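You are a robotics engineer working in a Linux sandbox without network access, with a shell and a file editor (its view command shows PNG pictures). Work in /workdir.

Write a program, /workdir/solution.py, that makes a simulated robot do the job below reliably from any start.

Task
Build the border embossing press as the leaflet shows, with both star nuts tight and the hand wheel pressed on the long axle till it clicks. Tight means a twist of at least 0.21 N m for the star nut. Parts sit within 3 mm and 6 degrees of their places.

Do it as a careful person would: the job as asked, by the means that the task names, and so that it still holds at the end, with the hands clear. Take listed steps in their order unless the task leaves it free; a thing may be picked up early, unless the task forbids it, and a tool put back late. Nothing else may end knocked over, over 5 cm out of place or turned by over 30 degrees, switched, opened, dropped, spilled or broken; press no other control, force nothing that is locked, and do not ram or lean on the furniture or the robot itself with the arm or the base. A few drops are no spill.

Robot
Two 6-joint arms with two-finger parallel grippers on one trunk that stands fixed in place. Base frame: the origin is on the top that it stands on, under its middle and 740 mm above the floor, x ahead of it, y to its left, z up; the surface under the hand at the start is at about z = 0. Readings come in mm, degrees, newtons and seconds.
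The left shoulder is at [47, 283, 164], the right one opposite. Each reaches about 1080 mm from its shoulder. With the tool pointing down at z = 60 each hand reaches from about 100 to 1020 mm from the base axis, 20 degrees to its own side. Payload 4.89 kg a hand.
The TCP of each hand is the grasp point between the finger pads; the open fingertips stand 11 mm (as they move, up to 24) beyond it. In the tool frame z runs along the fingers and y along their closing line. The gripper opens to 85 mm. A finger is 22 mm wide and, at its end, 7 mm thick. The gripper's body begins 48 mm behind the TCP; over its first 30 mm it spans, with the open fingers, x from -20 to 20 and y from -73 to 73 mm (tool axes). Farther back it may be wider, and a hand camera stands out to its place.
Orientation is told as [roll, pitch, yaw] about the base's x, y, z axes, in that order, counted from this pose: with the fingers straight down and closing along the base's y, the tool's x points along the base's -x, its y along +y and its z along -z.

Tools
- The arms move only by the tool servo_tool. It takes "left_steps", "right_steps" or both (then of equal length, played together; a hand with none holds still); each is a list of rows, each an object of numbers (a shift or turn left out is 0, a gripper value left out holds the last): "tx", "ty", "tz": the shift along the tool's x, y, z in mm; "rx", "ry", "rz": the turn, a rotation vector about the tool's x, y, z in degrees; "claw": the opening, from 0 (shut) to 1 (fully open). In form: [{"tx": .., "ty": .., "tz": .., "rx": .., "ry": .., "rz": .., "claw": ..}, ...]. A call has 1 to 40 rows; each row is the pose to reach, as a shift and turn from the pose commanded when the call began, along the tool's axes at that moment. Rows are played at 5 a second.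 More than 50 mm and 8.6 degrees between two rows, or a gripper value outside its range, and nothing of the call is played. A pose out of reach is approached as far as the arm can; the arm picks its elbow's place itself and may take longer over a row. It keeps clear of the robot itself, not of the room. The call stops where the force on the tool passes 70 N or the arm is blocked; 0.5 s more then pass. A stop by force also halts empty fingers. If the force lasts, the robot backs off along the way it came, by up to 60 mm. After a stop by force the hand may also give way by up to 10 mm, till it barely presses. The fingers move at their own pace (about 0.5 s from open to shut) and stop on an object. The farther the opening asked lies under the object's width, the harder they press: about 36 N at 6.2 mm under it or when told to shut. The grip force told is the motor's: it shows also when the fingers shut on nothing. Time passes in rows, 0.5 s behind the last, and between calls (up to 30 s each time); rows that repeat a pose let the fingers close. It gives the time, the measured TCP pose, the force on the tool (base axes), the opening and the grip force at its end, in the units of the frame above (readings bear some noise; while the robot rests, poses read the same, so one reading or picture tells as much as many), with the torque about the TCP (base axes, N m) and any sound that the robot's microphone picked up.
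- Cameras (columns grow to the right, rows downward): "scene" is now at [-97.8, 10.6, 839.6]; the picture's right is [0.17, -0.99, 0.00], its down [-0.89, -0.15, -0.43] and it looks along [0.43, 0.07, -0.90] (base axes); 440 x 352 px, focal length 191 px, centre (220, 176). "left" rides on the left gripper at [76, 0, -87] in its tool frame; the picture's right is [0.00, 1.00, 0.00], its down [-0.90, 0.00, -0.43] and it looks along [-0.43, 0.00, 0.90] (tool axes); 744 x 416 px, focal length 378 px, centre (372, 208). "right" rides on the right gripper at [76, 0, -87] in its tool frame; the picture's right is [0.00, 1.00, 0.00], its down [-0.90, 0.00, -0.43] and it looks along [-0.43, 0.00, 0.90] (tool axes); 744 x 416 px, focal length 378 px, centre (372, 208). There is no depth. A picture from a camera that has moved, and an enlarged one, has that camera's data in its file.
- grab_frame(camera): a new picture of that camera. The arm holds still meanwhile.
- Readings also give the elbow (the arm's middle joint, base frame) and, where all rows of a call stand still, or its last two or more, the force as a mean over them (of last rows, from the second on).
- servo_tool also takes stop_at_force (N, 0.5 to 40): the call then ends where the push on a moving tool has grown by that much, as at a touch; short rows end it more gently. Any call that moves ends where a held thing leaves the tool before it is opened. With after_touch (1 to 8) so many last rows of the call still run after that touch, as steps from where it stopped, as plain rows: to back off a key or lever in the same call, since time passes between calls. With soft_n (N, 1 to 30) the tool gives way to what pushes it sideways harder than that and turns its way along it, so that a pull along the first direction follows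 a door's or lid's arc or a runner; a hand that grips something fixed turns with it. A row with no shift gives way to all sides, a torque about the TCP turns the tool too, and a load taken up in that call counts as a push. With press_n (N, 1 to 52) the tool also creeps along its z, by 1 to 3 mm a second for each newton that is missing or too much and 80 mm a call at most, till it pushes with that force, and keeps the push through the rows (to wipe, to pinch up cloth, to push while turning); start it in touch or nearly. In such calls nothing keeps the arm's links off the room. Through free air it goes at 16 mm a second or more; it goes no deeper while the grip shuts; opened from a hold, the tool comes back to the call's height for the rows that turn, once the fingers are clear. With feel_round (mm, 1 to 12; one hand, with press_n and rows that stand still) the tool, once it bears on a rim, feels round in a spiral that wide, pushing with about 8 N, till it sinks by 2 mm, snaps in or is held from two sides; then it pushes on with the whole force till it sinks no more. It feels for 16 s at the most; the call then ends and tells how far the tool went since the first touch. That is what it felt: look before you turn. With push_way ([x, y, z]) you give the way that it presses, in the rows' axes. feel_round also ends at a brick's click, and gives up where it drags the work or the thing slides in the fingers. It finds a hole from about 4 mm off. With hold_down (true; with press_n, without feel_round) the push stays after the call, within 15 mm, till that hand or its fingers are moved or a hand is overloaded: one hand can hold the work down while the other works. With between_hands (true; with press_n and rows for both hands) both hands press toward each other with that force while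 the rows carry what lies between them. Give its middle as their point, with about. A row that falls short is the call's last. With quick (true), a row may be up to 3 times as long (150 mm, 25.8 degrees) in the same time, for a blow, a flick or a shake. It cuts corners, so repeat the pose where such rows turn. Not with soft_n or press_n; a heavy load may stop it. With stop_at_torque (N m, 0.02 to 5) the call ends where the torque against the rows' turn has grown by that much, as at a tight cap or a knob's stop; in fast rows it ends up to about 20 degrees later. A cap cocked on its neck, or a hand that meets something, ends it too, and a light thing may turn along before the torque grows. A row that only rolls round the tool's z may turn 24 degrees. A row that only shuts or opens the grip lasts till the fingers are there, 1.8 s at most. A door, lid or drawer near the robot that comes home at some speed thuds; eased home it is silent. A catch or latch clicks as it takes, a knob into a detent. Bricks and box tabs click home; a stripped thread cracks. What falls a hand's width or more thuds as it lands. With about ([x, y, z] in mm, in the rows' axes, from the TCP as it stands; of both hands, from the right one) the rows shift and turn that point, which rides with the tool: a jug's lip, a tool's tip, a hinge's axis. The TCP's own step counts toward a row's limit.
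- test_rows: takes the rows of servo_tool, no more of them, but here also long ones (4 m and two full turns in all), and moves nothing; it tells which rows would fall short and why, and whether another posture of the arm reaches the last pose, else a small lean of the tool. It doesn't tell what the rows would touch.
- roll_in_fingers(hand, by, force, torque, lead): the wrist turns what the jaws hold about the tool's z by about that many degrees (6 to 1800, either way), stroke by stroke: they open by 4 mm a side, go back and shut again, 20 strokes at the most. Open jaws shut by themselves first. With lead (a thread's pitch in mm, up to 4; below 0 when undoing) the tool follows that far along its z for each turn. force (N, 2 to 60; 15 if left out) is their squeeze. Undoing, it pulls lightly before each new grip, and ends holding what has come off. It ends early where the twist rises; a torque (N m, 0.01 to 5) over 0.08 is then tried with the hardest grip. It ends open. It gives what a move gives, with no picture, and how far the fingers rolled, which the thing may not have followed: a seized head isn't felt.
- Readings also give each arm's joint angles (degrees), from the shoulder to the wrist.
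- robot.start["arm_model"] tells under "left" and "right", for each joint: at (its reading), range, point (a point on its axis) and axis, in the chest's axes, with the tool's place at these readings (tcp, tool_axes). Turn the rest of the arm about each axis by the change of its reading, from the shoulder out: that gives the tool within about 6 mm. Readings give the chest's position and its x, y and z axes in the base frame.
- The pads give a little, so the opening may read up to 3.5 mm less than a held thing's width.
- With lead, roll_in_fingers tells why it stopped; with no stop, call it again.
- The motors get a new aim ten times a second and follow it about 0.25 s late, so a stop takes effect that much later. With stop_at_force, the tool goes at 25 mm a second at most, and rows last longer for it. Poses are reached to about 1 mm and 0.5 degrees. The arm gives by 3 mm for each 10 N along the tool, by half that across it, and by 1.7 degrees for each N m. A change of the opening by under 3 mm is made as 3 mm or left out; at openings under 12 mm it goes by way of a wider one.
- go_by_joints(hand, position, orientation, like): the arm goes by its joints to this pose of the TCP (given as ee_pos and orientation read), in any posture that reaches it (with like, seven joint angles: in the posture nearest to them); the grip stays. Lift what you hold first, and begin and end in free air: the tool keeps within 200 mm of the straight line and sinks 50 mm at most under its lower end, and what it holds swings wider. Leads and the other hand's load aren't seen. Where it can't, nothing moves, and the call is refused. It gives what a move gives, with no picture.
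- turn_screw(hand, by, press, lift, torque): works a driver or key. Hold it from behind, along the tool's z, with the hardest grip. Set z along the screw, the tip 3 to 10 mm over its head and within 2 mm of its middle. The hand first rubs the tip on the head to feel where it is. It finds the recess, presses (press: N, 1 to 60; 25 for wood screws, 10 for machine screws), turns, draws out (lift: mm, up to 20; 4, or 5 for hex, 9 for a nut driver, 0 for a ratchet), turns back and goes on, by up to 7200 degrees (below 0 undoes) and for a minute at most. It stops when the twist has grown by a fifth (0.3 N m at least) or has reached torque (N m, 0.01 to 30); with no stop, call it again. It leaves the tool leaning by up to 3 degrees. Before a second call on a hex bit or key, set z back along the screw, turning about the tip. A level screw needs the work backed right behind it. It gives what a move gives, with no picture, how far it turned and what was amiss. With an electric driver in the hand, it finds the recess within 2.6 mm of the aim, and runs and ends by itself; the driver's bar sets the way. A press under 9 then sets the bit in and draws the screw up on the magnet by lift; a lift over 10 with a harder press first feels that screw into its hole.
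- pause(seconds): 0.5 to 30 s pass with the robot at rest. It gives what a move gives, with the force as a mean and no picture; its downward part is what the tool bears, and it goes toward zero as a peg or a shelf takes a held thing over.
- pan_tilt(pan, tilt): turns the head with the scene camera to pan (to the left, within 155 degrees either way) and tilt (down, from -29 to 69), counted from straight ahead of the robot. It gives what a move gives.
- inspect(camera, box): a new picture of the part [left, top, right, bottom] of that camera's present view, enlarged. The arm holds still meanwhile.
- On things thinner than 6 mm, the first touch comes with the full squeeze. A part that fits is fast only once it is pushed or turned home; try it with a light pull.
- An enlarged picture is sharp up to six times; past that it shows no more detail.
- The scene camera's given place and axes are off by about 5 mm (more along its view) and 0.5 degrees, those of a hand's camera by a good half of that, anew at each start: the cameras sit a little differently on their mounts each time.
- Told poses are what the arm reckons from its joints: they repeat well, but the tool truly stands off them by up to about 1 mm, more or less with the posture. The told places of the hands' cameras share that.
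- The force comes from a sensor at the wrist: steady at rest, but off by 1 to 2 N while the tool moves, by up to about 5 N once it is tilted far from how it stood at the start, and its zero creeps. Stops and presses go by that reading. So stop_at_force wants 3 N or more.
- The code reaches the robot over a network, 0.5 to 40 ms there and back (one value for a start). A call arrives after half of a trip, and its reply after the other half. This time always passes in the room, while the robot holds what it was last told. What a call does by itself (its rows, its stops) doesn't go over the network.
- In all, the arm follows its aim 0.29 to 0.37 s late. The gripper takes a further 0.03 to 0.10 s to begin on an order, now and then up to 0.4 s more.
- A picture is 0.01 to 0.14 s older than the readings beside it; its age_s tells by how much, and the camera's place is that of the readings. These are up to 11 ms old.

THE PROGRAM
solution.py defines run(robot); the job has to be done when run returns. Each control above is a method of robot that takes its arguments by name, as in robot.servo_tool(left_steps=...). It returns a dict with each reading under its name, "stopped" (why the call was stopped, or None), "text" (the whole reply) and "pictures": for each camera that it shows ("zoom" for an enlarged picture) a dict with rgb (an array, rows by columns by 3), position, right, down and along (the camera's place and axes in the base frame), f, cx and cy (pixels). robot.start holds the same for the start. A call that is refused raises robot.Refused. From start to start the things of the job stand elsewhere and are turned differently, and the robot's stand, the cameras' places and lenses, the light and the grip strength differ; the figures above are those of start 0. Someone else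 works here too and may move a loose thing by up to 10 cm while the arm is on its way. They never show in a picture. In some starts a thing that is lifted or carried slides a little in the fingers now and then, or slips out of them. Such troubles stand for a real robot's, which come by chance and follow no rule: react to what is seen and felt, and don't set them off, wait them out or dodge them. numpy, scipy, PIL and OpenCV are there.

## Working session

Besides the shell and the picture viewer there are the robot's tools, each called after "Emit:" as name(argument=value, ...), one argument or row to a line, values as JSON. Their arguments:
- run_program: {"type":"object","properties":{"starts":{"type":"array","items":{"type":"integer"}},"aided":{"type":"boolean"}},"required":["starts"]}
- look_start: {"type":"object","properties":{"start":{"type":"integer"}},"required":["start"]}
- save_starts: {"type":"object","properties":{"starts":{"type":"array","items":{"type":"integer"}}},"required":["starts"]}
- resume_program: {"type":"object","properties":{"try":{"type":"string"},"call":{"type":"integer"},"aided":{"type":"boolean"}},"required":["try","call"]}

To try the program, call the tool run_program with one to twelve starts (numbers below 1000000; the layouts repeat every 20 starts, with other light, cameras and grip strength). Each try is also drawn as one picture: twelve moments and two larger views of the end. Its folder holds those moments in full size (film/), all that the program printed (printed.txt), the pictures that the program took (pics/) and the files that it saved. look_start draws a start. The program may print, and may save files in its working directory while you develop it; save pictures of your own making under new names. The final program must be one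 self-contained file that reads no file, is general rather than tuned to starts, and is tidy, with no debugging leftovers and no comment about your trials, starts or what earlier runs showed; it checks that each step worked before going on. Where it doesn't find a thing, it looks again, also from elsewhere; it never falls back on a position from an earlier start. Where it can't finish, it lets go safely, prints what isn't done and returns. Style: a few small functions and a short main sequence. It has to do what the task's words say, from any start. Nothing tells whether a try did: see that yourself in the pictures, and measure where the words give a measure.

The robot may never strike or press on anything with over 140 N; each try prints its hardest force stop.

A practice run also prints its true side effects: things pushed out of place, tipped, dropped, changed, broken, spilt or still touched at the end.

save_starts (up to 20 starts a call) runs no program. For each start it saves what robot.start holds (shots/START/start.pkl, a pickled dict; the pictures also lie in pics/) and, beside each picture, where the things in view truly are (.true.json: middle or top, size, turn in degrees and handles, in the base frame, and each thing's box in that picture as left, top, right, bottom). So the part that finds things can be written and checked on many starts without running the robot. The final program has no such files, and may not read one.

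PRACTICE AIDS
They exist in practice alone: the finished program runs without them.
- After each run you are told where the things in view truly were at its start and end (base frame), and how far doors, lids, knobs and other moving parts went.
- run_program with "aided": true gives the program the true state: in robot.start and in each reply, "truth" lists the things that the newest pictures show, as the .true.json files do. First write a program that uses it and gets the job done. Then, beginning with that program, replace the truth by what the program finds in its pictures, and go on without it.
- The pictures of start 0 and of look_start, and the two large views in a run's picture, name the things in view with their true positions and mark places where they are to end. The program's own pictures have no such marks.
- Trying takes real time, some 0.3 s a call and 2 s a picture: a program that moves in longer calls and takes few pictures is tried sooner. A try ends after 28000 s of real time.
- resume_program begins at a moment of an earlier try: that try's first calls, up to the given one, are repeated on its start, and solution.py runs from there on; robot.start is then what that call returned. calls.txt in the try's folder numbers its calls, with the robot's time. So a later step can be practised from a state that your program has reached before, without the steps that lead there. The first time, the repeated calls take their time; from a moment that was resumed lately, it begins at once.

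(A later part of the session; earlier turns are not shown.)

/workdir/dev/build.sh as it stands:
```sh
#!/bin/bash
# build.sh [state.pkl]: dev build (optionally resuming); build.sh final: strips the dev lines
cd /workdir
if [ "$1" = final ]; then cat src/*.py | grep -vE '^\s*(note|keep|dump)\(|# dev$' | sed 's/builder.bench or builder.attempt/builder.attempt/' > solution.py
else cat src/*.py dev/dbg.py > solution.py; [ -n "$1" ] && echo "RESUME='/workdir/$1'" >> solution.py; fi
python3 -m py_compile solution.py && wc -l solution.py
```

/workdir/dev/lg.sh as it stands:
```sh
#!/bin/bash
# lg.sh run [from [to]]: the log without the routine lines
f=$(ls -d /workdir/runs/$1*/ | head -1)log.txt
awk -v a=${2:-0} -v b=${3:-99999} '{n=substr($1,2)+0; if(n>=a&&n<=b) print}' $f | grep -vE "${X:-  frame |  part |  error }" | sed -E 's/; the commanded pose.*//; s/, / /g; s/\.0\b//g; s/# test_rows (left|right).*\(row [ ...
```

Emit:
resume_program(
  try="049_start170",
  call=777,
)

```text
start 170: the program ran to its end; ended at 1971 s after 86 calls; force stops 0; side effects: none; picture: runs/052_start170/film.png
truly, at the start (base frame, mm): brass block middle [488.0, -222.0, 17.0], turned 11.0 degrees; white block middle [233.0, -9.0, 24.0], turned 119.0 degrees; black block middle [181.0, -73.0, 22.0], turned 6.0 degrees; rubber roller middle [440.0, 356.0, 24.0], turned 180.0 degrees; pattern roller middle [370.0, 365.0, 24.0], turned -180.0 degrees; top plate middle [440.0, -75.0, 21.0], turned -90.0 degrees; feed tray middle [292.0, -128.0, 34.0], turned -162.0 degrees; feed tray middle [413.0, 538.0, 34.0], turned -75.0 degrees; hand wheel middle [251.0, -194.0, 32.0], turned -141.0 degrees; star nut middle [477.0, 109.0, 17.0], turned -65.0 degrees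; press leaflet middle [621.0, 204.0, 133.0], turned -88.0 degrees; napkin middle [380.0, 711.0, 27.0], its own corners [[278.0, 817.0, 45.0], [317.0, 680.0, 0.0], [472.0, 616.0, 8.0], [531.0, 697.0, 15.0]], 23% lying open; press frame middle [355.0, 150.0, 70.0], turned -90.0 degrees; blue project board middle [335.0, 150.0, 9.0], turned -90.0 degrees; teal ribbon reel middle [670.0, -350.0, 10.0], turned 90.0 degrees
truly, at the end (base frame, mm): brass block middle [355.0, 204.0, 47.0], turned 90.0 degrees; white block middle [354.0, 204.0, 70.0], turned -90.0 degrees; white block middle [354.0, 97.0, 70.0], turned 90.0 degrees; black block middle [355.0, 97.0, 98.0], turned -90.0 degrees; rubber roller middle [355.0, 143.0, 55.0], turned -180.0 degrees; pattern roller middle [354.0, 150.0, 85.0], turned -180.0 degrees; top plate middle [355.0, 151.0, 116.0], turned -90.0 degrees; feed tray middle [404.0, 151.0, 52.0], turned -90.0 degrees; feed tray middle [305.0, 151.0, 52.0], turned -90.0 degrees; hand wheel middle [355.0, 74.0, 55.0], turned 0.0 degrees; star nut middle [374.0, 203.0, 128.0], turned -61.0 degrees; star nut middle [335.0, 97.0, 128.0], turned 63.0 degrees; napkin middle [380.0, 711.0, 27.0], its own corners [[278.0, 817.0, 45.0], [317.0, 680.0, 0.0], [472.0, 616.0, 8.0], [531.0, 697.0, 15.0]], 23% lying open; gold ribbon reel middle [646.0, -454.0, 30.0], turned 90.0 degrees; pink ribbon reel middle [650.0, -450.0, 10.0], turned 90.0 degrees; press leaflet middle [621.0, 204.0, 133.0], turned -88.0 degrees
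Hitch: the hand wheel has slipped.
The press is built.
```

```bash
cd /workdir; X='  frame |  error |test|  part ' dev/lg.sh 052_start170 | cut -c1-200 | head -40; dev/build.sh runs/049_start180/state_13.pkl
```

```text
[785] examined hand wheel 2 0.79 [0.3 -0.5 -0.1]
[788] hover right 46.7 [0 0 12.2] [2 4 87] 62.7 [-0.2 0.2 0.3 -0.3 0.2 0.2] 0.88
[790] down [-0.1 0 -0.2 -0 -0 -0.1] [-0.9 -0.4 -0.5] None
[792] shut 46.7 [-1 -0.3 -0.2]
[793]   # servo_tool stopped in row 9 (right hand): the held thing left the tool
[793] PRINT Hitch: the hand wheel has slipped.
[793] TRACE 
[795] missing ['hand wheel']
[804] found hand wheel 0.79 [251.7 -197.9 29.3] [-90 -2 1]
[810] examined hand wheel 2 0.88 [-0.1 -0.1 -1.9]
[813] hover right 46.7 [0 -10 10] [-0 44 2] 62.7 [0.1 0.2 0.1 -0.2 -0.3 -0.1] 0.87
[815] down [0.5 -0.2 0.5 0.1 -0 -0.3] [0.6 -2.9 0.7] None
[817] shut 46.7 [0.6 -2.9 0.7]
[834] in [0 0 0] [0.4 -0.7 -0.5 -0 0.3 0.2] [-3 -0.8 -3.1]
[835] press [-3.7 -5.6 -3] 
[836] press [-2.9 -12.4 -2.7] 
[837] press [-3 -15.4 -3.1] 
[838]   # servo_tool heard: snap
[838] press [-3.8 -22.7 -2.1] snap
[847] check hand wheel [0.6 -0.5 -0.6 -0 0 0.1] True
[847] SAVED 14 real 1068 cpu 24
[861] frame [-0.4 0.4 0 -0 -0 -0.1] 0.82 0.62
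[861] review star nut 0.72 7.76
[861] review star nut 0.77 7.79
[861] review hand wheel 0.81 5.47
[861] review feed tray 0.86 5.03
[861] review feed tray 0.83 5.17
[863] PRINT The press is built.
2230 solution.py
```

Emit:
resume_program(
  try="049_start180",
  call=578,
)

```text
start 180: the program ran to its end; ended at 1508 s after 77 calls; force stops 0; side effects: none; picture: runs/053_start180/film.png
truly, at the start (base frame, mm): brass block middle [290.0, 185.0, 17.0], turned -93.0 degrees; brass block middle [310.0, -106.0, 17.0], turned 79.0 degrees; white block middle [269.0, -58.0, 24.0], turned -64.0 degrees; white block middle [283.0, -160.0, 24.0], turned 161.0 degrees; black block middle [223.0, 291.0, 22.0], turned 176.0 degrees; black block middle [200.0, -195.0, 22.0], turned 129.0 degrees; rubber roller middle [440.0, 256.0, 24.0], turned 180.0 degrees; pattern roller middle [370.0, 265.0, 24.0], turned -180.0 degrees; top plate middle [440.0, -175.0, 21.0], turned -90.0 degrees; feed tray middle [330.0, -286.0, 34.0], turned 6.0 degrees; feed tray middle [300.0, 384.0, 34.0], turned -19.0 degrees; hand wheel middle [251.0, -294.0, 32.0], turned -141.0 degrees; star nut middle [469.0, -44.0, 17.0], turned -40.0 degrees; star nut middle [416.0, -289.0, 17.0], turned 39.0 degrees; press leaflet middle [624.0, 102.0, 133.0], turned -91.0 degrees; press frame middle [355.0, 50.0, 70.0], turned -90.0 degrees
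truly, at the end (base frame, mm): white block middle [355.0, -2.0, 70.0], turned 91.0 degrees; black block middle [354.0, -2.0, 98.0], turned 91.0 degrees; rubber roller middle [354.0, 43.0, 55.0], turned 0.0 degrees; pattern roller middle [354.0, 51.0, 85.0], turned 0.0 degrees; top plate middle [354.0, 50.0, 116.0], turned -89.0 degrees; feed tray middle [404.0, 51.0, 52.0], turned 90.0 degrees; feed tray middle [304.0, 51.0, 52.0], turned -90.0 degrees; hand wheel middle [355.0, -26.0, 55.0], turned 2.0 degrees; star nut middle [374.0, 104.0, 128.0], turned -81.0 degrees; star nut middle [335.0, -2.0, 128.0], turned 34.0 degrees; napkin middle [381.0, 611.0, 27.0], its own corners [[279.0, 717.0, 45.0], [317.0, 580.0, 0.0], [472.0, 515.0, 8.0], [531.0, 596.0, 15.0]], 23% lying open; gold ribbon reel middle [646.0, -554.0, 30.0], turned 90.0 degrees; pink ribbon reel middle [650.0, -550.0, 10.0], turned 90.0 degrees; teal ribbon reel middle [670.0, -450.0, 10.0], turned 90.0 degrees; patterned paper pad middle [615.0, 690.0, 5.0], turned -83.0 degrees
The press is built.
```

```bash
cd /workdir; X='  frame |  error |test|  part |review' dev/lg.sh 053_start180 | cut -c1-200 | head -24; for s in 169 170 171 172 173 174 175 176 177 179 180; do X='  frame |  part |  error |test|roll_in' dev/lg.sh 049_start$s | grep -E "shut|down|set down" | awk -v s=$s '{l=$0; sub(/.*\[/,"",l); sub(/\].*/,"",l); n=split(l,f," "); m=sqrt(f[1]^2+f[2]^2+f[3]^2); if(m>7) print s,$0}'; done
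```

```text
[586] examined hand wheel 2 0.78 [0.7 -0.2 -1.5]
[589] hover right 46.7 [0 0 12.2] [3 4 88] 62.7 [-0 0 0.1 -0.9 0.1 -0.2] 0.9
[591] down [0.6 -0.1 0.6 -0.1 0 0] [-1 0.2 0.7] None
[593] shut 46.9 [-0.9 0.3 1]
[597] set down [0.5 -0.3 -0.8 -0.2 0.2 0.5] [-0.2 0.4 1.2]
[605] examined hand wheel 2 0.83 [-1.1 5.2 0.1]
[608] hover right 46.7 [0 -6.1 10.5] [-7 -30 34] 62.7 [0 -0.1 0.2 -0 -0.1 -0.1] 0.88
[610] down [-0.3 0.4 0 -0.1 0.1 0.3] [-1.6 0.7 -0.2] None
[612] shut 46.9 [-1.5 0.4 0.1]
[628] in [0 0 0] [0.1 -0 -0.7 -0.1 -0 -0] [-2.7 -3.5 0.3]
[629] press [-2.4 -8.4 0.4] 
[630] press [-3.5 -16.1 1.1] 
[631] press [-3.7 -19.5 1.6] 
[632]   # servo_tool heard: snap
[632] press [-4.4 -24.7 2.7] snap
[641] check hand wheel [-0.2 -0.3 -0.5 0.1 -0 0.2] True
[641] SAVED 14 real 975 cpu 19
[655] frame [-1 1 0 0 -0 0.5] 0.82 0.28
[655] PRINT The press is built.
170 [248] shut 28.8 [-4.6 -1.9 9.5]
170 [792] shut 51.2 [5.4 -2.4 6]
170 [807] shut 47.4 [0.8 -1.4 9.1]
171 [205] shut 28.8 [-3.2 0.9 9.7]
171 [366] shut 28.8 [-4.3 -0.5 8.2]
172 [274] shut 28.8 [-3.1 0.2 8.6]
175 [204] shut 29.2 [-1.8 -1.2 9.8]
177 [302] shut 28.8 [-3.4 0.4 9.2]
180 [593] shut 46.9 [-0.3 -1.6 16.7]
```

```bash
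cd /workdir; dev/build.sh final && cp solution.py dev/final_v4.py; awk 'length>120' solution.py; dev/build.sh
```

```text
2126 solution.py
2229 solution.py
```

Emit:
run_program(
  starts=[181,182,183,184,185,186,187,188,190,201,202,207],
)

```text
start 181: the program ran to its end; ended at 1862 s after 822 calls; force stops 0; side effects: none; picture: runs/054_start181/film.png
truly, at the start (base frame, mm): brass block middle [290.0, 135.0, 17.0], turned -93.0 degrees; brass block middle [290.0, -135.0, 17.0], turned -87.0 degrees; white block middle [206.0, 149.0, 24.0], turned -37.0 degrees; white block middle [238.0, -125.0, 24.0], turned -40.0 degrees; black block middle [161.0, 231.0, 19.0], turned -84.0 degrees; rubber roller middle [440.0, 206.0, 24.0], turned 180.0 degrees; pattern roller middle [370.0, 215.0, 24.0], turned -180.0 degrees; top plate middle [440.0, -225.0, 21.0], turned -90.0 degrees; feed tray middle [360.0, -371.0, 34.0], turned 143.0 degrees; feed tray middle [436.0, 380.0, 34.0], turned 146.0 degrees; hand wheel middle [251.0, -344.0, 32.0], turned -141.0 degrees; star nut middle [370.0, -152.0, 17.0], turned -14.0 degrees; star nut middle [365.0, -268.0, 17.0], turned -95.0 degrees; press leaflet middle [633.0, -16.0, 133.0], turned -90.0 degrees; teal ribbon reel middle [670.0, -500.0, 10.0], turned 90.0 degrees; gold ribbon reel middle [646.0, -604.0, 30.0], turned 90.0 degrees
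truly, at the end (base frame, mm): brass block middle [355.0, -54.0, 47.0], turned -90.0 degrees; white block middle [355.0, 53.0, 70.0], turned -90.0 degrees; white block middle [355.0, -54.0, 70.0], turned -90.0 degrees; black block middle [355.0, 53.0, 98.0], turned 90.0 degrees; black block middle [354.0, -54.0, 98.0], turned -90.0 degrees; rubber roller middle [354.0, -8.0, 55.0], turned 180.0 degrees; pattern roller middle [355.0, 0.0, 85.0], turned 180.0 degrees; top plate middle [355.0, 0.0, 116.0], turned -90.0 degrees; feed tray middle [405.0, -1.0, 52.0], turned 90.0 degrees; feed tray middle [305.0, 0.0, 52.0], turned 90.0 degrees; hand wheel middle [354.0, -77.0, 55.0], turned 179.0 degrees; star nut middle [375.0, 53.0, 128.0], turned -45.0 degrees; star nut middle [334.0, -53.0, 128.0], turned -102.0 degrees; napkin middle [381.0, 561.0, 27.0], its own corners [[279.0, 667.0, 45.0], [317.0, 530.0, 0.0], [472.0, 465.0, 8.0], [531.0, 546.0, 15.0]], 23% lying open; gold ribbon reel middle [646.0, -604.0, 30.0], turned 90.0 degrees; patterned paper pad middle [615.0, 640.0, 5.0], turned -83.0 degrees
Hitch: the black block has slipped.
Hitch: the star nut has slipped.
Hitch: the star nut has slipped.
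The press is built.

start 182: the program ran to its end; ended at 1705 s after 738 calls; force stops 0; side effects: none; picture: runs/054_start182/film.png
truly, at the start (base frame, mm): brass block middle [522.0, 346.0, 11.0], turned 28.0 degrees; brass block middle [448.0, -277.0, 17.0], turned 7.0 degrees; white block middle [193.0, 227.0, 24.0], turned -49.0 degrees; white block middle [198.0, -68.0, 24.0], turned 49.0 degrees; black block middle [265.0, 261.0, 22.0], turned -17.0 degrees; black block middle [195.0, -169.0, 22.0], turned 53.0 degrees; rubber roller middle [440.0, 256.0, 24.0], turned 180.0 degrees; pattern roller middle [370.0, 265.0, 24.0], turned -180.0 degrees; top plate middle [440.0, -175.0, 21.0], turned -90.0 degrees; feed tray middle [356.0, -336.0, 34.0], turned -70.0 degrees; feed tray middle [331.0, 420.0, 34.0], turned 10.0 degrees; hand wheel middle [251.0, -294.0, 32.0], turned -141.0 degrees; star nut middle [425.0, -66.0, 17.0], turned 100.0 degrees; press leaflet middle [621.0, 71.0, 133.0], turned -91.0 degrees; press frame middle [355.0, 50.0, 70.0], turned -90.0 degrees; blue project board middle [335.0, 50.0, 9.0], turned -90.0 degrees
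truly, at the end (base frame, mm): white block middle [355.0, 104.0, 70.0], turned -90.0 degrees; white block middle [355.0, -3.0, 70.0], turned 90.0 degrees; black block middle [354.0, 104.0, 98.0], turned -90.0 degrees; black block middle [355.0, -3.0, 98.0], turned 90.0 degrees; rubber roller middle [354.0, 43.0, 55.0], turned 0.0 degrees; pattern roller middle [355.0, 50.0, 85.0], turned -180.0 degrees; top plate middle [354.0, 50.0, 116.0], turned -91.0 degrees; feed tray middle [305.0, 51.0, 52.0], turned -90.0 degrees; feed tray middle [404.0, 51.0, 52.0], turned -90.0 degrees; hand wheel middle [355.0, -26.0, 55.0], turned -180.0 degrees; star nut middle [374.0, 103.0, 128.0], turned 89.0 degrees; star nut middle [335.0, -3.0, 128.0], turned 84.0 degrees; napkin middle [381.0, 611.0, 27.0], its own corners [[279.0, 717.0, 45.0], [317.0, 580.0, 0.0], [472.0, 515.0, 8.0], [531.0, 596.0, 15.0]], 23% lying open; gold ribbon reel middle [646.0, -554.0, 30.0], turned 90.0 degrees; pink ribbon reel middle [650.0, -550.0, 10.0], turned 90.0 degrees; teal ribbon reel middle [670.0, -450.0, 10.0], turned 90.0 degrees
Hitch: the brass block has slipped.
The press is built.

start 183: the program ran to its end; ended at 1794 s after 771 calls; force stops 0; side effects: none; picture: runs/054_start183/film.png
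truly, at the start (base frame, mm): brass block middle [371.0, 363.0, 17.0], turned 33.0 degrees; brass block middle [394.0, -184.0, 17.0], turned 138.0 degrees; white block middle [302.0, 269.0, 24.0], turned -18.0 degrees; white block middle [237.0, -21.0, 24.0], turned 99.0 degrees; black block middle [237.0, 312.0, 22.0], turned -97.0 degrees; black block middle [282.0, -300.0, 19.0], turned -34.0 degrees; rubber roller middle [490.0, 306.0, 24.0], turned 180.0 degrees; pattern roller middle [420.0, 315.0, 24.0], turned -180.0 degrees; top plate middle [490.0, -125.0, 21.0], turned -90.0 degrees; feed tray middle [445.0, -245.0, 34.0], turned -90.0 degrees; feed tray middle [477.0, 444.0, 34.0], turned -132.0 degrees; hand wheel middle [301.0, -244.0, 32.0], turned -141.0 degrees; press leaflet middle [674.0, 98.0, 133.0], turned -88.0 degrees; press frame middle [405.0, 100.0, 70.0], turned -90.0 degrees; blue project board middle [385.0, 100.0, 9.0], turned -90.0 degrees
truly, at the end (base frame, mm): brass block middle [405.0, 154.0, 47.0], turned 90.0 degrees; white block middle [405.0, 47.0, 70.0], turned 90.0 degrees; white block middle [405.0, 154.0, 70.0], turned 90.0 degrees; black block middle [405.0, 154.0, 98.0], turned -90.0 degrees; black block middle [405.0, 47.0, 98.0], turned -90.0 degrees; rubber roller middle [405.0, 93.0, 55.0], turned 0.0 degrees; pattern roller middle [406.0, 100.0, 85.0], turned 180.0 degrees; top plate middle [405.0, 100.0, 116.0], turned -90.0 degrees; feed tray middle [355.0, 101.0, 52.0], turned -90.0 degrees; feed tray middle [454.0, 100.0, 52.0], turned -90.0 degrees; hand wheel middle [405.0, 24.0, 55.0], turned 180.0 degrees; star nut middle [425.0, 153.0, 128.0], turned 29.0 degrees; star nut middle [385.0, 47.0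, 128.0], turned 61.0 degrees; napkin middle [431.0, 661.0, 27.0], its own corners [[329.0, 767.0, 45.0], [367.0, 630.0, 0.0], [522.0, 565.0, 8.0], [581.0, 646.0, 15.0]], 23% lying open; gold ribbon reel middle [696.0, -504.0, 30.0], turned 90.0 degrees; pink ribbon reel middle [700.0, -500.0, 10.0], turned 90.0 degrees
Hitch: the brass block has slipped.
Hitch: the brass block has slipped.
Hitch: the white block has moved.
Hitch: the white block was not where it had been.
The press is built.

start 184: the program ran to its end; ended at 1600 s after 689 calls; force stops 0; side effects: none; picture: runs/054_start184/film.png
truly, at the start (base frame, mm): brass block middle [391.0, 375.0, 17.0], turned -172.0 degrees; brass block middle [374.0, -314.0, 17.0], turned 48.0 degrees; white block middle [279.0, -117.0, 24.0], turned 101.0 degrees; white block middle [281.0, -190.0, 24.0], turned -176.0 degrees; black block middle [272.0, 252.0, 22.0], turned 134.0 degrees; black block middle [305.0, -301.0, 22.0], turned 21.0 degrees; rubber roller middle [490.0, 206.0, 24.0], turned 180.0 degrees; pattern roller middle [420.0, 215.0, 24.0], turned -180.0 degrees; top plate middle [490.0, -225.0, 21.0], turned -90.0 degrees; feed tray middle [497.0, -369.0, 34.0], turned 80.0 degrees; feed tray middle [497.0, 333.0, 34.0], turned -115.0 degrees; hand wheel middle [301.0, -344.0, 32.0], turned -141.0 degrees; star nut middle [381.0, -139.0, 17.0], turned 109.0 degrees; star nut middle [388.0, -261.0, 17.0], turned -132.0 degrees; press leaflet middle [677.0, -38.0, 133.0], turned -90.0 degrees; press frame middle [405.0, 0.0, 70.0], turned -90.0 degrees
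truly, at the end (base frame, mm): brass block middle [405.0, -53.0, 47.0], turned -90.0 degrees; brass block middle [405.0, 53.0, 47.0], turned 90.0 degrees; white block middle [405.0, 53.0, 70.0], turned 90.0 degrees; white block middle [405.0, -53.0, 70.0], turned 90.0 degrees; black block middle [405.0, 53.0, 98.0], turned 90.0 degrees; rubber roller middle [404.0, -8.0, 55.0], turned 0.0 degrees; pattern roller middle [405.0, 0.0, 85.0], turned -180.0 degrees; top plate middle [404.0, 0.0, 116.0], turned -90.0 degrees; feed tray middle [355.0, 0.0, 52.0], turned 90.0 degrees; feed tray middle [454.0, 0.0, 52.0], turned -90.0 degrees; hand wheel middle [404.0, -77.0, 55.0], turned 180.0 degrees; star nut middle [425.0, 53.0, 128.0], turned 80.0 degrees; star nut middle [385.0, -53.0, 128.0], turned -118.0 degrees; napkin middle [431.0, 561.0, 27.0], its own corners [[329.0, 667.0, 45.0], [367.0, 530.0, 0.0], [522.0, 465.0, 8.0], [581.0, 546.0, 15.0]], 23% lying open; gold ribbon reel middle [696.0, -604.0, 30.0], turned 90.0 degrees
Hitch: the fingers missed the brass block.
Hitch: the brass block was not where it had been.
The press is built.

start 185: the program ran to its end; ended at 1584 s after 680 calls; force stops 0; side effects: none; picture: runs/054_start185/film.png
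truly, at the start (base frame, mm): brass block middle [524.0, 389.0, 17.0], turned 110.0 degrees; white block middle [216.0, 148.0, 20.0], turned 80.0 degrees; white block middle [232.0, -137.0, 24.0], turned 127.0 degrees; black block middle [298.0, 350.0, 22.0], turned 39.0 degrees; black block middle [206.0, -373.0, 11.0], turned -4.0 degrees; rubber roller middle [490.0, 206.0, 24.0], turned 180.0 degrees; pattern roller middle [420.0, 215.0, 24.0], turned -180.0 degrees; top plate middle [490.0, -225.0, 21.0], turned -90.0 degrees; feed tray middle [546.0, -360.0, 34.0], turned -179.0 degrees; feed tray middle [388.0, 333.0, 34.0], turned -23.0 degrees; hand wheel middle [301.0, -344.0, 32.0], turned -141.0 degrees; star nut middle [529.0, -62.0, 17.0], turned 28.0 degrees; press leaflet middle [665.0, -40.0, 133.0], turned -90.0 degrees; press frame middle [405.0, 0.0, 70.0], turned -90.0 degrees; blue project board middle [385.0, 0.0, 9.0], turned -90.0 degrees; napkin middle [431.0, 561.0, 27.0], its own corners [[329.0, 667.0, 45.0], [367.0, 530.0, 0.0], [522.0, 465.0, 8.0], [581.0, 546.0, 15.0]], 23% lying open
truly, at the end (base frame, mm): brass block middle [404.0, 53.0, 47.0], turned -90.0 degrees; white block middle [404.0, 53.0, 70.0], turned 90.0 degrees; white block middle [404.0, -53.0, 70.0], turned 90.0 degrees; black block middle [405.0, 53.0, 98.0], turned -90.0 degrees; black block middle [404.0, -53.0, 98.0], turned -90.0 degrees; rubber roller middle [405.0, -8.0, 55.0], turned 180.0 degrees; pattern roller middle [405.0, 1.0, 85.0], turned 180.0 degrees; top plate middle [405.0, 1.0, 116.0], turned -90.0 degrees; feed tray middle [354.0, 1.0, 52.0], turned -90.0 degrees; feed tray middle [454.0, -1.0, 52.0], turned -90.0 degrees; hand wheel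 middle [405.0, -77.0, 55.0], turned 180.0 degrees; star nut middle [425.0, 53.0, 128.0], turned -42.0 degrees; star nut middle [384.0, -53.0, 128.0], turned 162.0 degrees; napkin middle [431.0, 561.0, 27.0], its own corners [[329.0, 667.0, 45.0], [367.0, 530.0, 0.0], [522.0, 465.0, 8.0], [581.0, 546.0, 15.0]], 23% lying open; gold ribbon reel middle [696.0, -604.0, 30.0], turned 90.0 degrees; patterned paper pad middle [665.0, 640.0, 5.0], turned -83.0 degrees
Hitch: the black block has moved.
Hitch: the black block was not where it had been.
The press is built.

start 186: the program ran to its end; ended at 1491 s after 679 calls; force stops 0; side effects: none; picture: runs/054_start186/film.png
truly, at the start (base frame, mm): brass block middle [345.0, 247.0, 17.0], turned 101.0 degrees; brass block middle [389.0, -198.0, 17.0], turned -20.0 degrees; white block middle [248.0, 215.0, 24.0], turned -106.0 degrees; white block middle [259.0, -62.0, 24.0], turned 76.0 degrees; black block middle [287.0, 339.0, 22.0], turned -126.0 degrees; black block middle [237.0, -399.0, 13.0], turned -140.0 degrees; rubber roller middle [490.0, 256.0, 24.0], turned 180.0 degrees; pattern roller middle [420.0, 265.0, 24.0], turned -180.0 degrees; top plate middle [490.0, -175.0, 21.0], turned -90.0 degrees; feed tray middle [399.0, -307.0, 34.0], turned -170.0 degrees; feed tray middle [495.0, 414.0, 34.0], turned 176.0 degrees; hand wheel middle [301.0, -294.0, 32.0], turned -141.0 degrees; star nut middle [528.0, -76.0, 17.0], turned 168.0 degrees; star nut middle [565.0, -217.0, 13.0], turned -108.0 degrees; press leaflet middle [672.0, 62.0, 133.0], turned -90.0 degrees; press frame middle [405.0, 50.0, 70.0], turned -90.0 degrees
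truly, at the end (base frame, mm): brass block middle [404.0, 104.0, 47.0], turned 90.0 degrees; white block middle [404.0, 104.0, 70.0], turned -90.0 degrees; white block middle [405.0, -3.0, 70.0], turned 90.0 degrees; black block middle [404.0, 103.0, 98.0], turned -90.0 degrees; black block middle [405.0, -3.0, 98.0], turned 90.0 degrees; rubber roller middle [405.0, 43.0, 55.0], turned 0.0 degrees; pattern roller middle [405.0, 50.0, 85.0], turned -180.0 degrees; top plate middle [405.0, 51.0, 116.0], turned -90.0 degrees; feed tray middle [454.0, 51.0, 52.0], turned -90.0 degrees; feed tray middle [355.0, 51.0, 52.0], turned 90.0 degrees; hand wheel middle [405.0, -26.0, 55.0], turned 180.0 degrees; star nut middle [424.0, 104.0, 128.0], turned 124.0 degrees; star nut middle [385.0, -3.0, 128.0], turned -14.0 degrees; napkin middle [431.0, 611.0, 27.0], its own corners [[329.0, 717.0, 45.0], [367.0, 580.0, 0.0], [522.0, 515.0, 8.0], [581.0, 596.0, 15.0]], 23% lying open; gold ribbon reel middle [696.0, -554.0, 30.0], turned 90.0 degrees; pink ribbon reel middle [700.0, -550.0, 10.0], turned 90.0 degrees
The press is built.

start 187: the program ran to its end; ended at 1593 s after 695 calls; force stops 0; side effects: none; picture: runs/054_start187/film.png
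truly, at the start (base frame, mm): brass block middle [290.0, 335.0, 17.0], turned -93.0 degrees; brass block middle [324.0, -158.0, 17.0], turned 71.0 degrees; white block middle [219.0, 82.0, 24.0], turned 46.0 degrees; black block middle [188.0, -229.0, 13.0], turned 34.0 degrees; rubber roller middle [440.0, 406.0, 24.0], turned 180.0 degrees; pattern roller middle [370.0, 415.0, 24.0], turned -180.0 degrees; top plate middle [440.0, -25.0, 21.0], turned -90.0 degrees; feed tray middle [417.0, -182.0, 34.0], turned 95.0 degrees; feed tray middle [543.0, 521.0, 21.0], turned -79.0 degrees; hand wheel middle [251.0, -144.0, 32.0], turned -141.0 degrees; star nut middle [377.0, 87.0, 17.0], turned -157.0 degrees; star nut middle [328.0, -108.0, 17.0], turned 176.0 degrees; napkin middle [381.0, 761.0, 27.0], its own corners [[279.0, 867.0, 45.0], [317.0, 730.0, 0.0], [472.0, 665.0, 8.0], [531.0, 746.0, 15.0]], 23% lying open; press frame middle [355.0, 200.0, 70.0], turned -90.0 degrees; press leaflet middle [619.0, 154.0, 133.0], turned -89.0 degrees; patterned paper pad middle [615.0, 840.0, 5.0], turned -83.0 degrees
truly, at the end (base frame, mm): brass block middle [355.0, 254.0, 47.0], turned 90.0 degrees; white block middle [354.0, 148.0, 70.0], turned -90.0 degrees; white block middle [355.0, 254.0, 70.0], turned 90.0 degrees; black block middle [354.0, 254.0, 98.0], turned -90.0 degrees; black block middle [355.0, 147.0, 98.0], turned -90.0 degrees; rubber roller middle [355.0, 193.0, 55.0], turned 0.0 degrees; pattern roller middle [355.0, 200.0, 85.0], turned -180.0 degrees; top plate middle [355.0, 201.0, 116.0], turned -90.0 degrees; feed tray middle [304.0, 201.0, 52.0], turned 90.0 degrees; feed tray middle [405.0, 201.0, 52.0], turned -90.0 degrees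; hand wheel middle [355.0, 124.0, 55.0], turned 180.0 degrees; star nut middle [375.0, 253.0, 128.0], turned 96.0 degrees; star nut middle [335.0, 147.0, 128.0], turned 153.0 degrees; gold ribbon reel middle [646.0, -404.0, 30.0], turned 90.0 degrees; napkin middle [381.0, 761.0, 27.0], its own corners [[279.0, 867.0, 45.0], [317.0, 730.0, 0.0], [472.0, 665.0, 8.0], [531.0, 746.0, 15.0]], 23% lying open; pink ribbon reel middle [650.0, -400.0, 10.0], turned 90.0 degrees
The press is built.

start 188: the program ran to its end; ended at 1472 s after 640 calls; force stops 0; side effects: none; picture: runs/054_start188/film.png
truly, at the start (base frame, mm): brass block middle [350.0, 268.0, 17.0], turned 79.0 degrees; brass block middle [541.0, -207.0, 17.0], turned -51.0 degrees; white block middle [257.0, 346.0, 24.0], turned -118.0 degrees; black block middle [316.0, 452.0, 22.0], turned 29.0 degrees; black block middle [233.0, -94.0, 22.0], turned 23.0 degrees; rubber roller middle [490.0, 356.0, 24.0], turned 180.0 degrees; pattern roller middle [420.0, 365.0, 24.0], turned -180.0 degrees; top plate middle [490.0, -75.0, 21.0], turned -90.0 degrees; feed tray middle [427.0, -237.0, 34.0], turned -54.0 degrees; feed tray middle [379.0, 479.0, 34.0], turned -1.0 degrees; hand wheel middle [301.0, -194.0, 32.0], turned -141.0 degrees; star nut middle [527.0, 120.0, 17.0], turned -60.0 degrees; star nut middle [368.0, -161.0, 17.0], turned 43.0 degrees; press frame middle [405.0, 150.0, 70.0], turned -90.0 degrees; blue project board middle [385.0, 150.0, 9.0], turned -90.0 degrees; napkin middle [431.0, 711.0, 27.0], its own corners [[329.0, 817.0, 45.0], [367.0, 680.0, 0.0], [522.0, 615.0, 8.0], [581.0, 696.0, 15.0]], 23% lying open
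truly, at the end (base frame, mm): brass block middle [404.0, 204.0, 47.0], turned 90.0 degrees; white block middle [404.0, 204.0, 70.0], turned -90.0 degrees; white block middle [404.0, 98.0, 70.0], turned -90.0 degrees; black block middle [404.0, 204.0, 98.0], turned -90.0 degrees; black block middle [405.0, 97.0, 98.0], turned 90.0 degrees; rubber roller middle [404.0, 143.0, 55.0], turned 0.0 degrees; pattern roller middle [404.0, 150.0, 85.0], turned 0.0 degrees; top plate middle [404.0, 150.0, 116.0], turned -90.0 degrees; feed tray middle [355.0, 150.0, 52.0], turned -90.0 degrees; feed tray middle [454.0, 150.0, 52.0], turned -90.0 degrees; hand wheel middle [404.0, 74.0, 55.0], turned 1.0 degrees; star nut middle [424.0, 204.0, 128.0], turned -85.0 degrees; star nut middle [385.0, 97.0, 128.0], turned 36.0 degrees; napkin middle [431.0, 711.0, 27.0], its own corners [[329.0, 817.0, 45.0], [367.0, 680.0, 0.0], [522.0, 615.0, 8.0], [581.0, 696.0, 15.0]], 23% lying open; gold ribbon reel middle [696.0, -454.0, 30.0], turned 90.0 degrees; pink ribbon reel middle [700.0, -450.0, 10.0], turned 90.0 degrees
The press is built.

start 190: the program ran to its end; ended at 1738 s after 749 calls; force stops 0; side effects: none; picture: runs/054_start190/film.png
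truly, at the start (base frame, mm): brass block middle [299.0, 355.0, 17.0], turned -126.0 degrees; brass block middle [488.0, -222.0, 17.0], turned 11.0 degrees; white block middle [233.0, -9.0, 24.0], turned 119.0 degrees; black block middle [181.0, -73.0, 22.0], turned 6.0 degrees; rubber roller middle [440.0, 356.0, 24.0], turned 180.0 degrees; pattern roller middle [370.0, 365.0, 24.0], turned -180.0 degrees; top plate middle [440.0, -75.0, 21.0], turned -90.0 degrees; feed tray middle [292.0, -128.0, 34.0], turned -163.0 degrees; hand wheel middle [251.0, -194.0, 32.0], turned -141.0 degrees; star nut middle [477.0, 109.0, 17.0], turned -65.0 degrees; star nut middle [377.0, -200.0, 17.0], turned 60.0 degrees; press leaflet middle [621.0, 204.0, 133.0], turned -88.0 degrees; press frame middle [355.0, 150.0, 70.0], turned -90.0 degrees; blue project board middle [335.0, 150.0, 9.0], turned -90.0 degrees; patterned paper pad middle [615.0, 790.0, 5.0], turned -83.0 degrees; napkin middle [381.0, 711.0, 27.0], its own corners [[279.0, 817.0, 45.0], [317.0, 680.0, 0.0], [472.0, 615.0, 8.0], [531.0, 696.0, 15.0]], 23% lying open
truly, at the end (base frame, mm): brass block middle [355.0, 204.0, 47.0], turned 90.0 degrees; white block middle [355.0, 204.0, 70.0], turned -90.0 degrees; white block middle [355.0, 97.0, 70.0], turned 90.0 degrees; black block middle [355.0, 98.0, 98.0], turned 90.0 degrees; black block middle [354.0, 204.0, 98.0], turned 90.0 degrees; rubber roller middle [354.0, 142.0, 55.0], turned 0.0 degrees; pattern roller middle [355.0, 150.0, 85.0], turned 180.0 degrees; top plate middle [355.0, 150.0, 116.0], turned -90.0 degrees; feed tray middle [404.0, 150.0, 52.0], turned -90.0 degrees; feed tray middle [305.0, 151.0, 52.0], turned -90.0 degrees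; hand wheel middle [355.0, 73.0, 55.0], turned 0.0 degrees; star nut middle [375.0, 203.0, 128.0], turned -80.0 degrees; star nut middle [335.0, 97.0, 128.0], turned 60.0 degrees; napkin middle [381.0, 711.0, 27.0], its own corners [[279.0, 817.0, 45.0], [317.0, 680.0, 0.0], [472.0, 615.0, 8.0], [531.0, 696.0, 15.0]], 23% lying open; gold ribbon reel middle [646.0, -454.0, 30.0], turned 90.0 degrees; pink ribbon reel middle [650.0, -450.0, 10.0], turned 90.0 degrees
Hitch: the brass block has slipped.
The press is built.

start 201: the program ran to its end; ended at 1947 s after 870 calls; force stops 0; side effects: none; picture: runs/054_start201/film.png
truly, at the start (base frame, mm): white block middle [206.0, 149.0, 24.0], turned -37.0 degrees; white block middle [238.0, -125.0, 24.0], turned -40.0 degrees; black block middle [161.0, 231.0, 19.0], turned -83.0 degrees; rubber roller middle [440.0, 206.0, 24.0], turned 180.0 degrees; pattern roller middle [370.0, 215.0, 24.0], turned -180.0 degrees; top plate middle [440.0, -225.0, 21.0], turned -90.0 degrees; feed tray middle [360.0, -371.0, 34.0], turned 143.0 degrees; feed tray middle [436.0, 380.0, 34.0], turned 146.0 degrees; hand wheel middle [251.0, -344.0, 32.0], turned -141.0 degrees; press leaflet middle [633.0, -15.0, 133.0], turned -90.0 degrees; teal ribbon reel middle [670.0, -500.0, 10.0], turned 90.0 degrees; gold ribbon reel middle [646.0, -604.0, 30.0], turned 90.0 degrees; press frame middle [355.0, 0.0, 70.0], turned -90.0 degrees; pink ribbon reel middle [650.0, -600.0, 10.0], turned 90.0 degrees; blue project board middle [335.0, 0.0, 9.0], turned -90.0 degrees
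truly, at the end (base frame, mm): brass block middle [354.0, -53.0, 47.0], turned -90.0 degrees; brass block middle [355.0, 53.0, 47.0], turned -90.0 degrees; white block middle [355.0, 53.0, 70.0], turned -90.0 degrees; white block middle [354.0, -53.0, 70.0], turned -90.0 degrees; black block middle [355.0, 53.0, 98.0], turned -90.0 degrees; rubber roller middle [355.0, -8.0, 55.0], turned 180.0 degrees; pattern roller middle [355.0, -1.0, 85.0], turned 180.0 degrees; top plate middle [355.0, 0.0, 116.0], turned -90.0 degrees; feed tray middle [404.0, 0.0, 52.0], turned 90.0 degrees; feed tray middle [305.0, 0.0, 52.0], turned 90.0 degrees; hand wheel middle [355.0, -77.0, 55.0], turned 180.0 degrees; star nut middle [375.0, 53.0, 128.0], turned -15.0 degrees; star nut middle [334.0, -53.0, 128.0], turned -93.0 degrees; napkin middle [380.0, 561.0, 27.0], its own corners [[279.0, 667.0, 45.0], [317.0, 530.0, 0.0], [472.0, 466.0, 8.0], [531.0, 547.0, 15.0]], 23% lying open; gold ribbon reel middle [646.0, -604.0, 30.0], turned 90.0 degrees; patterned paper pad middle [615.0, 640.0, 5.0], turned -83.0 degrees
Hitch: the brass block has slipped.
Hitch: the brass block has slipped.
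Hitch: the black block has slipped.
Hitch: the black block has slipped.
The press is built.

start 202: the program ran to its end; ended at 1662 s after 708 calls; force stops 0; side effects: none; picture: runs/054_start202/film.png
truly, at the start (base frame, mm): brass block middle [522.0, 346.0, 11.0], turned 28.0 degrees; brass block middle [448.0, -277.0, 17.0], turned 7.0 degrees; white block middle [193.0, 227.0, 24.0], turned -49.0 degrees; white block middle [198.0, -68.0, 24.0], turned 49.0 degrees; black block middle [265.0, 261.0, 22.0], turned -17.0 degrees; black block middle [195.0, -169.0, 22.0], turned 53.0 degrees; rubber roller middle [440.0, 256.0, 24.0], turned 180.0 degrees; pattern roller middle [370.0, 265.0, 24.0], turned -180.0 degrees; top plate middle [440.0, -175.0, 21.0], turned -90.0 degrees; feed tray middle [356.0, -336.0, 34.0], turned -70.0 degrees; feed tray middle [331.0, 420.0, 34.0], turned 10.0 degrees; hand wheel middle [251.0, -294.0, 32.0], turned -141.0 degrees; star nut middle [425.0, -66.0, 17.0], turned 100.0 degrees; star nut middle [343.0, -198.0, 17.0], turned 89.0 degrees; press leaflet middle [621.0, 71.0, 133.0], turned -91.0 degrees; press frame middle [355.0, 50.0, 70.0], turned -90.0 degrees
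truly, at the end (base frame, mm): white block middle [355.0, 104.0, 70.0], turned -90.0 degrees; white block middle [354.0, -3.0, 70.0], turned 90.0 degrees; black block middle [354.0, 104.0, 98.0], turned -90.0 degrees; black block middle [355.0, -3.0, 98.0], turned 90.0 degrees; rubber roller middle [354.0, 42.0, 55.0], turned 0.0 degrees; pattern roller middle [354.0, 50.0, 85.0], turned 0.0 degrees; top plate middle [355.0, 51.0, 116.0], turned -90.0 degrees; feed tray middle [305.0, 50.0, 52.0], turned -90.0 degrees; feed tray middle [404.0, 51.0, 52.0], turned -90.0 degrees; hand wheel middle [355.0, -27.0, 55.0], turned 1.0 degrees; star nut middle [374.0, 103.0, 128.0], turned 27.0 degrees; star nut middle [335.0, -3.0, 128.0], turned 86.0 degrees; napkin middle [381.0, 611.0, 27.0], its own corners [[279.0, 717.0, 45.0], [317.0, 580.0, 0.0], [472.0, 515.0, 8.0], [531.0, 596.0, 15.0]], 23% lying open; gold ribbon reel middle [646.0, -554.0, 30.0], turned 90.0 degrees; pink ribbon reel middle [650.0, -550.0, 10.0], turned 90.0 degrees; teal ribbon reel middle [670.0, -450.0, 10.0], turned 90.0 degrees
The press is built.

start 207: the program ran to its end; ended at 1816 s after 771 calls; force stops 0; side effects: none; picture: runs/054_start207/film.png
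truly, at the start (base frame, mm): brass block middle [290.0, 335.0, 17.0], turned -93.0 degrees; white block middle [219.0, 82.0, 24.0], turned 46.0 degrees; black block middle [188.0, -229.0, 13.0], turned 34.0 degrees; rubber roller middle [440.0, 406.0, 24.0], turned 180.0 degrees; pattern roller middle [370.0, 415.0, 24.0], turned -180.0 degrees; top plate middle [440.0, -25.0, 21.0], turned -90.0 degrees; feed tray middle [417.0, -182.0, 34.0], turned 95.0 degrees; feed tray middle [543.0, 521.0, 21.0], turned -79.0 degrees; hand wheel middle [251.0, -144.0, 32.0], turned -141.0 degrees; star nut middle [377.0, 87.0, 17.0], turned -157.0 degrees; press leaflet middle [619.0, 154.0, 133.0], turned -89.0 degrees; napkin middle [381.0, 761.0, 27.0], its own corners [[279.0, 867.0, 45.0], [317.0, 730.0, 0.0], [472.0, 665.0, 8.0], [531.0, 746.0, 15.0]], 23% lying open; press frame middle [355.0, 200.0, 70.0], turned -90.0 degrees; blue project board middle [335.0, 200.0, 9.0], turned -90.0 degrees; teal ribbon reel middle [670.0, -300.0, 10.0], turned 90.0 degrees
truly, at the end (base frame, mm): brass block middle [355.0, 254.0, 47.0], turned 90.0 degrees; brass block middle [355.0, 148.0, 47.0], turned 90.0 degrees; white block middle [355.0, 148.0, 70.0], turned 91.0 degrees; white block middle [355.0, 254.0, 70.0], turned 90.0 degrees; black block middle [355.0, 147.0, 98.0], turned -90.0 degrees; rubber roller middle [355.0, 193.0, 55.0], turned 0.0 degrees; pattern roller middle [355.0, 201.0, 85.0], turned 180.0 degrees; top plate middle [354.0, 200.0, 116.0], turned -90.0 degrees; feed tray middle [305.0, 201.0, 52.0], turned 90.0 degrees; feed tray middle [405.0, 200.0, 52.0], turned -90.0 degrees; hand wheel middle [355.0, 124.0, 55.0], turned 180.0 degrees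; star nut middle [374.0, 254.0, 128.0], turned 93.0 degrees; star nut middle [335.0, 148.0, 128.0], turned 123.0 degrees; gold ribbon reel middle [646.0, -404.0, 30.0], turned 90.0 degrees; napkin middle [381.0, 761.0, 27.0], its own corners [[279.0, 867.0, 45.0], [317.0, 730.0, 0.0], [472.0, 665.0, 8.0], [531.0, 746.0, 15.0]], 23% lying open; pink ribbon reel middle [650.0, -400.0, 10.0], turned 90.0 degrees
Hitch: the white block has slipped.
The press is built.
```

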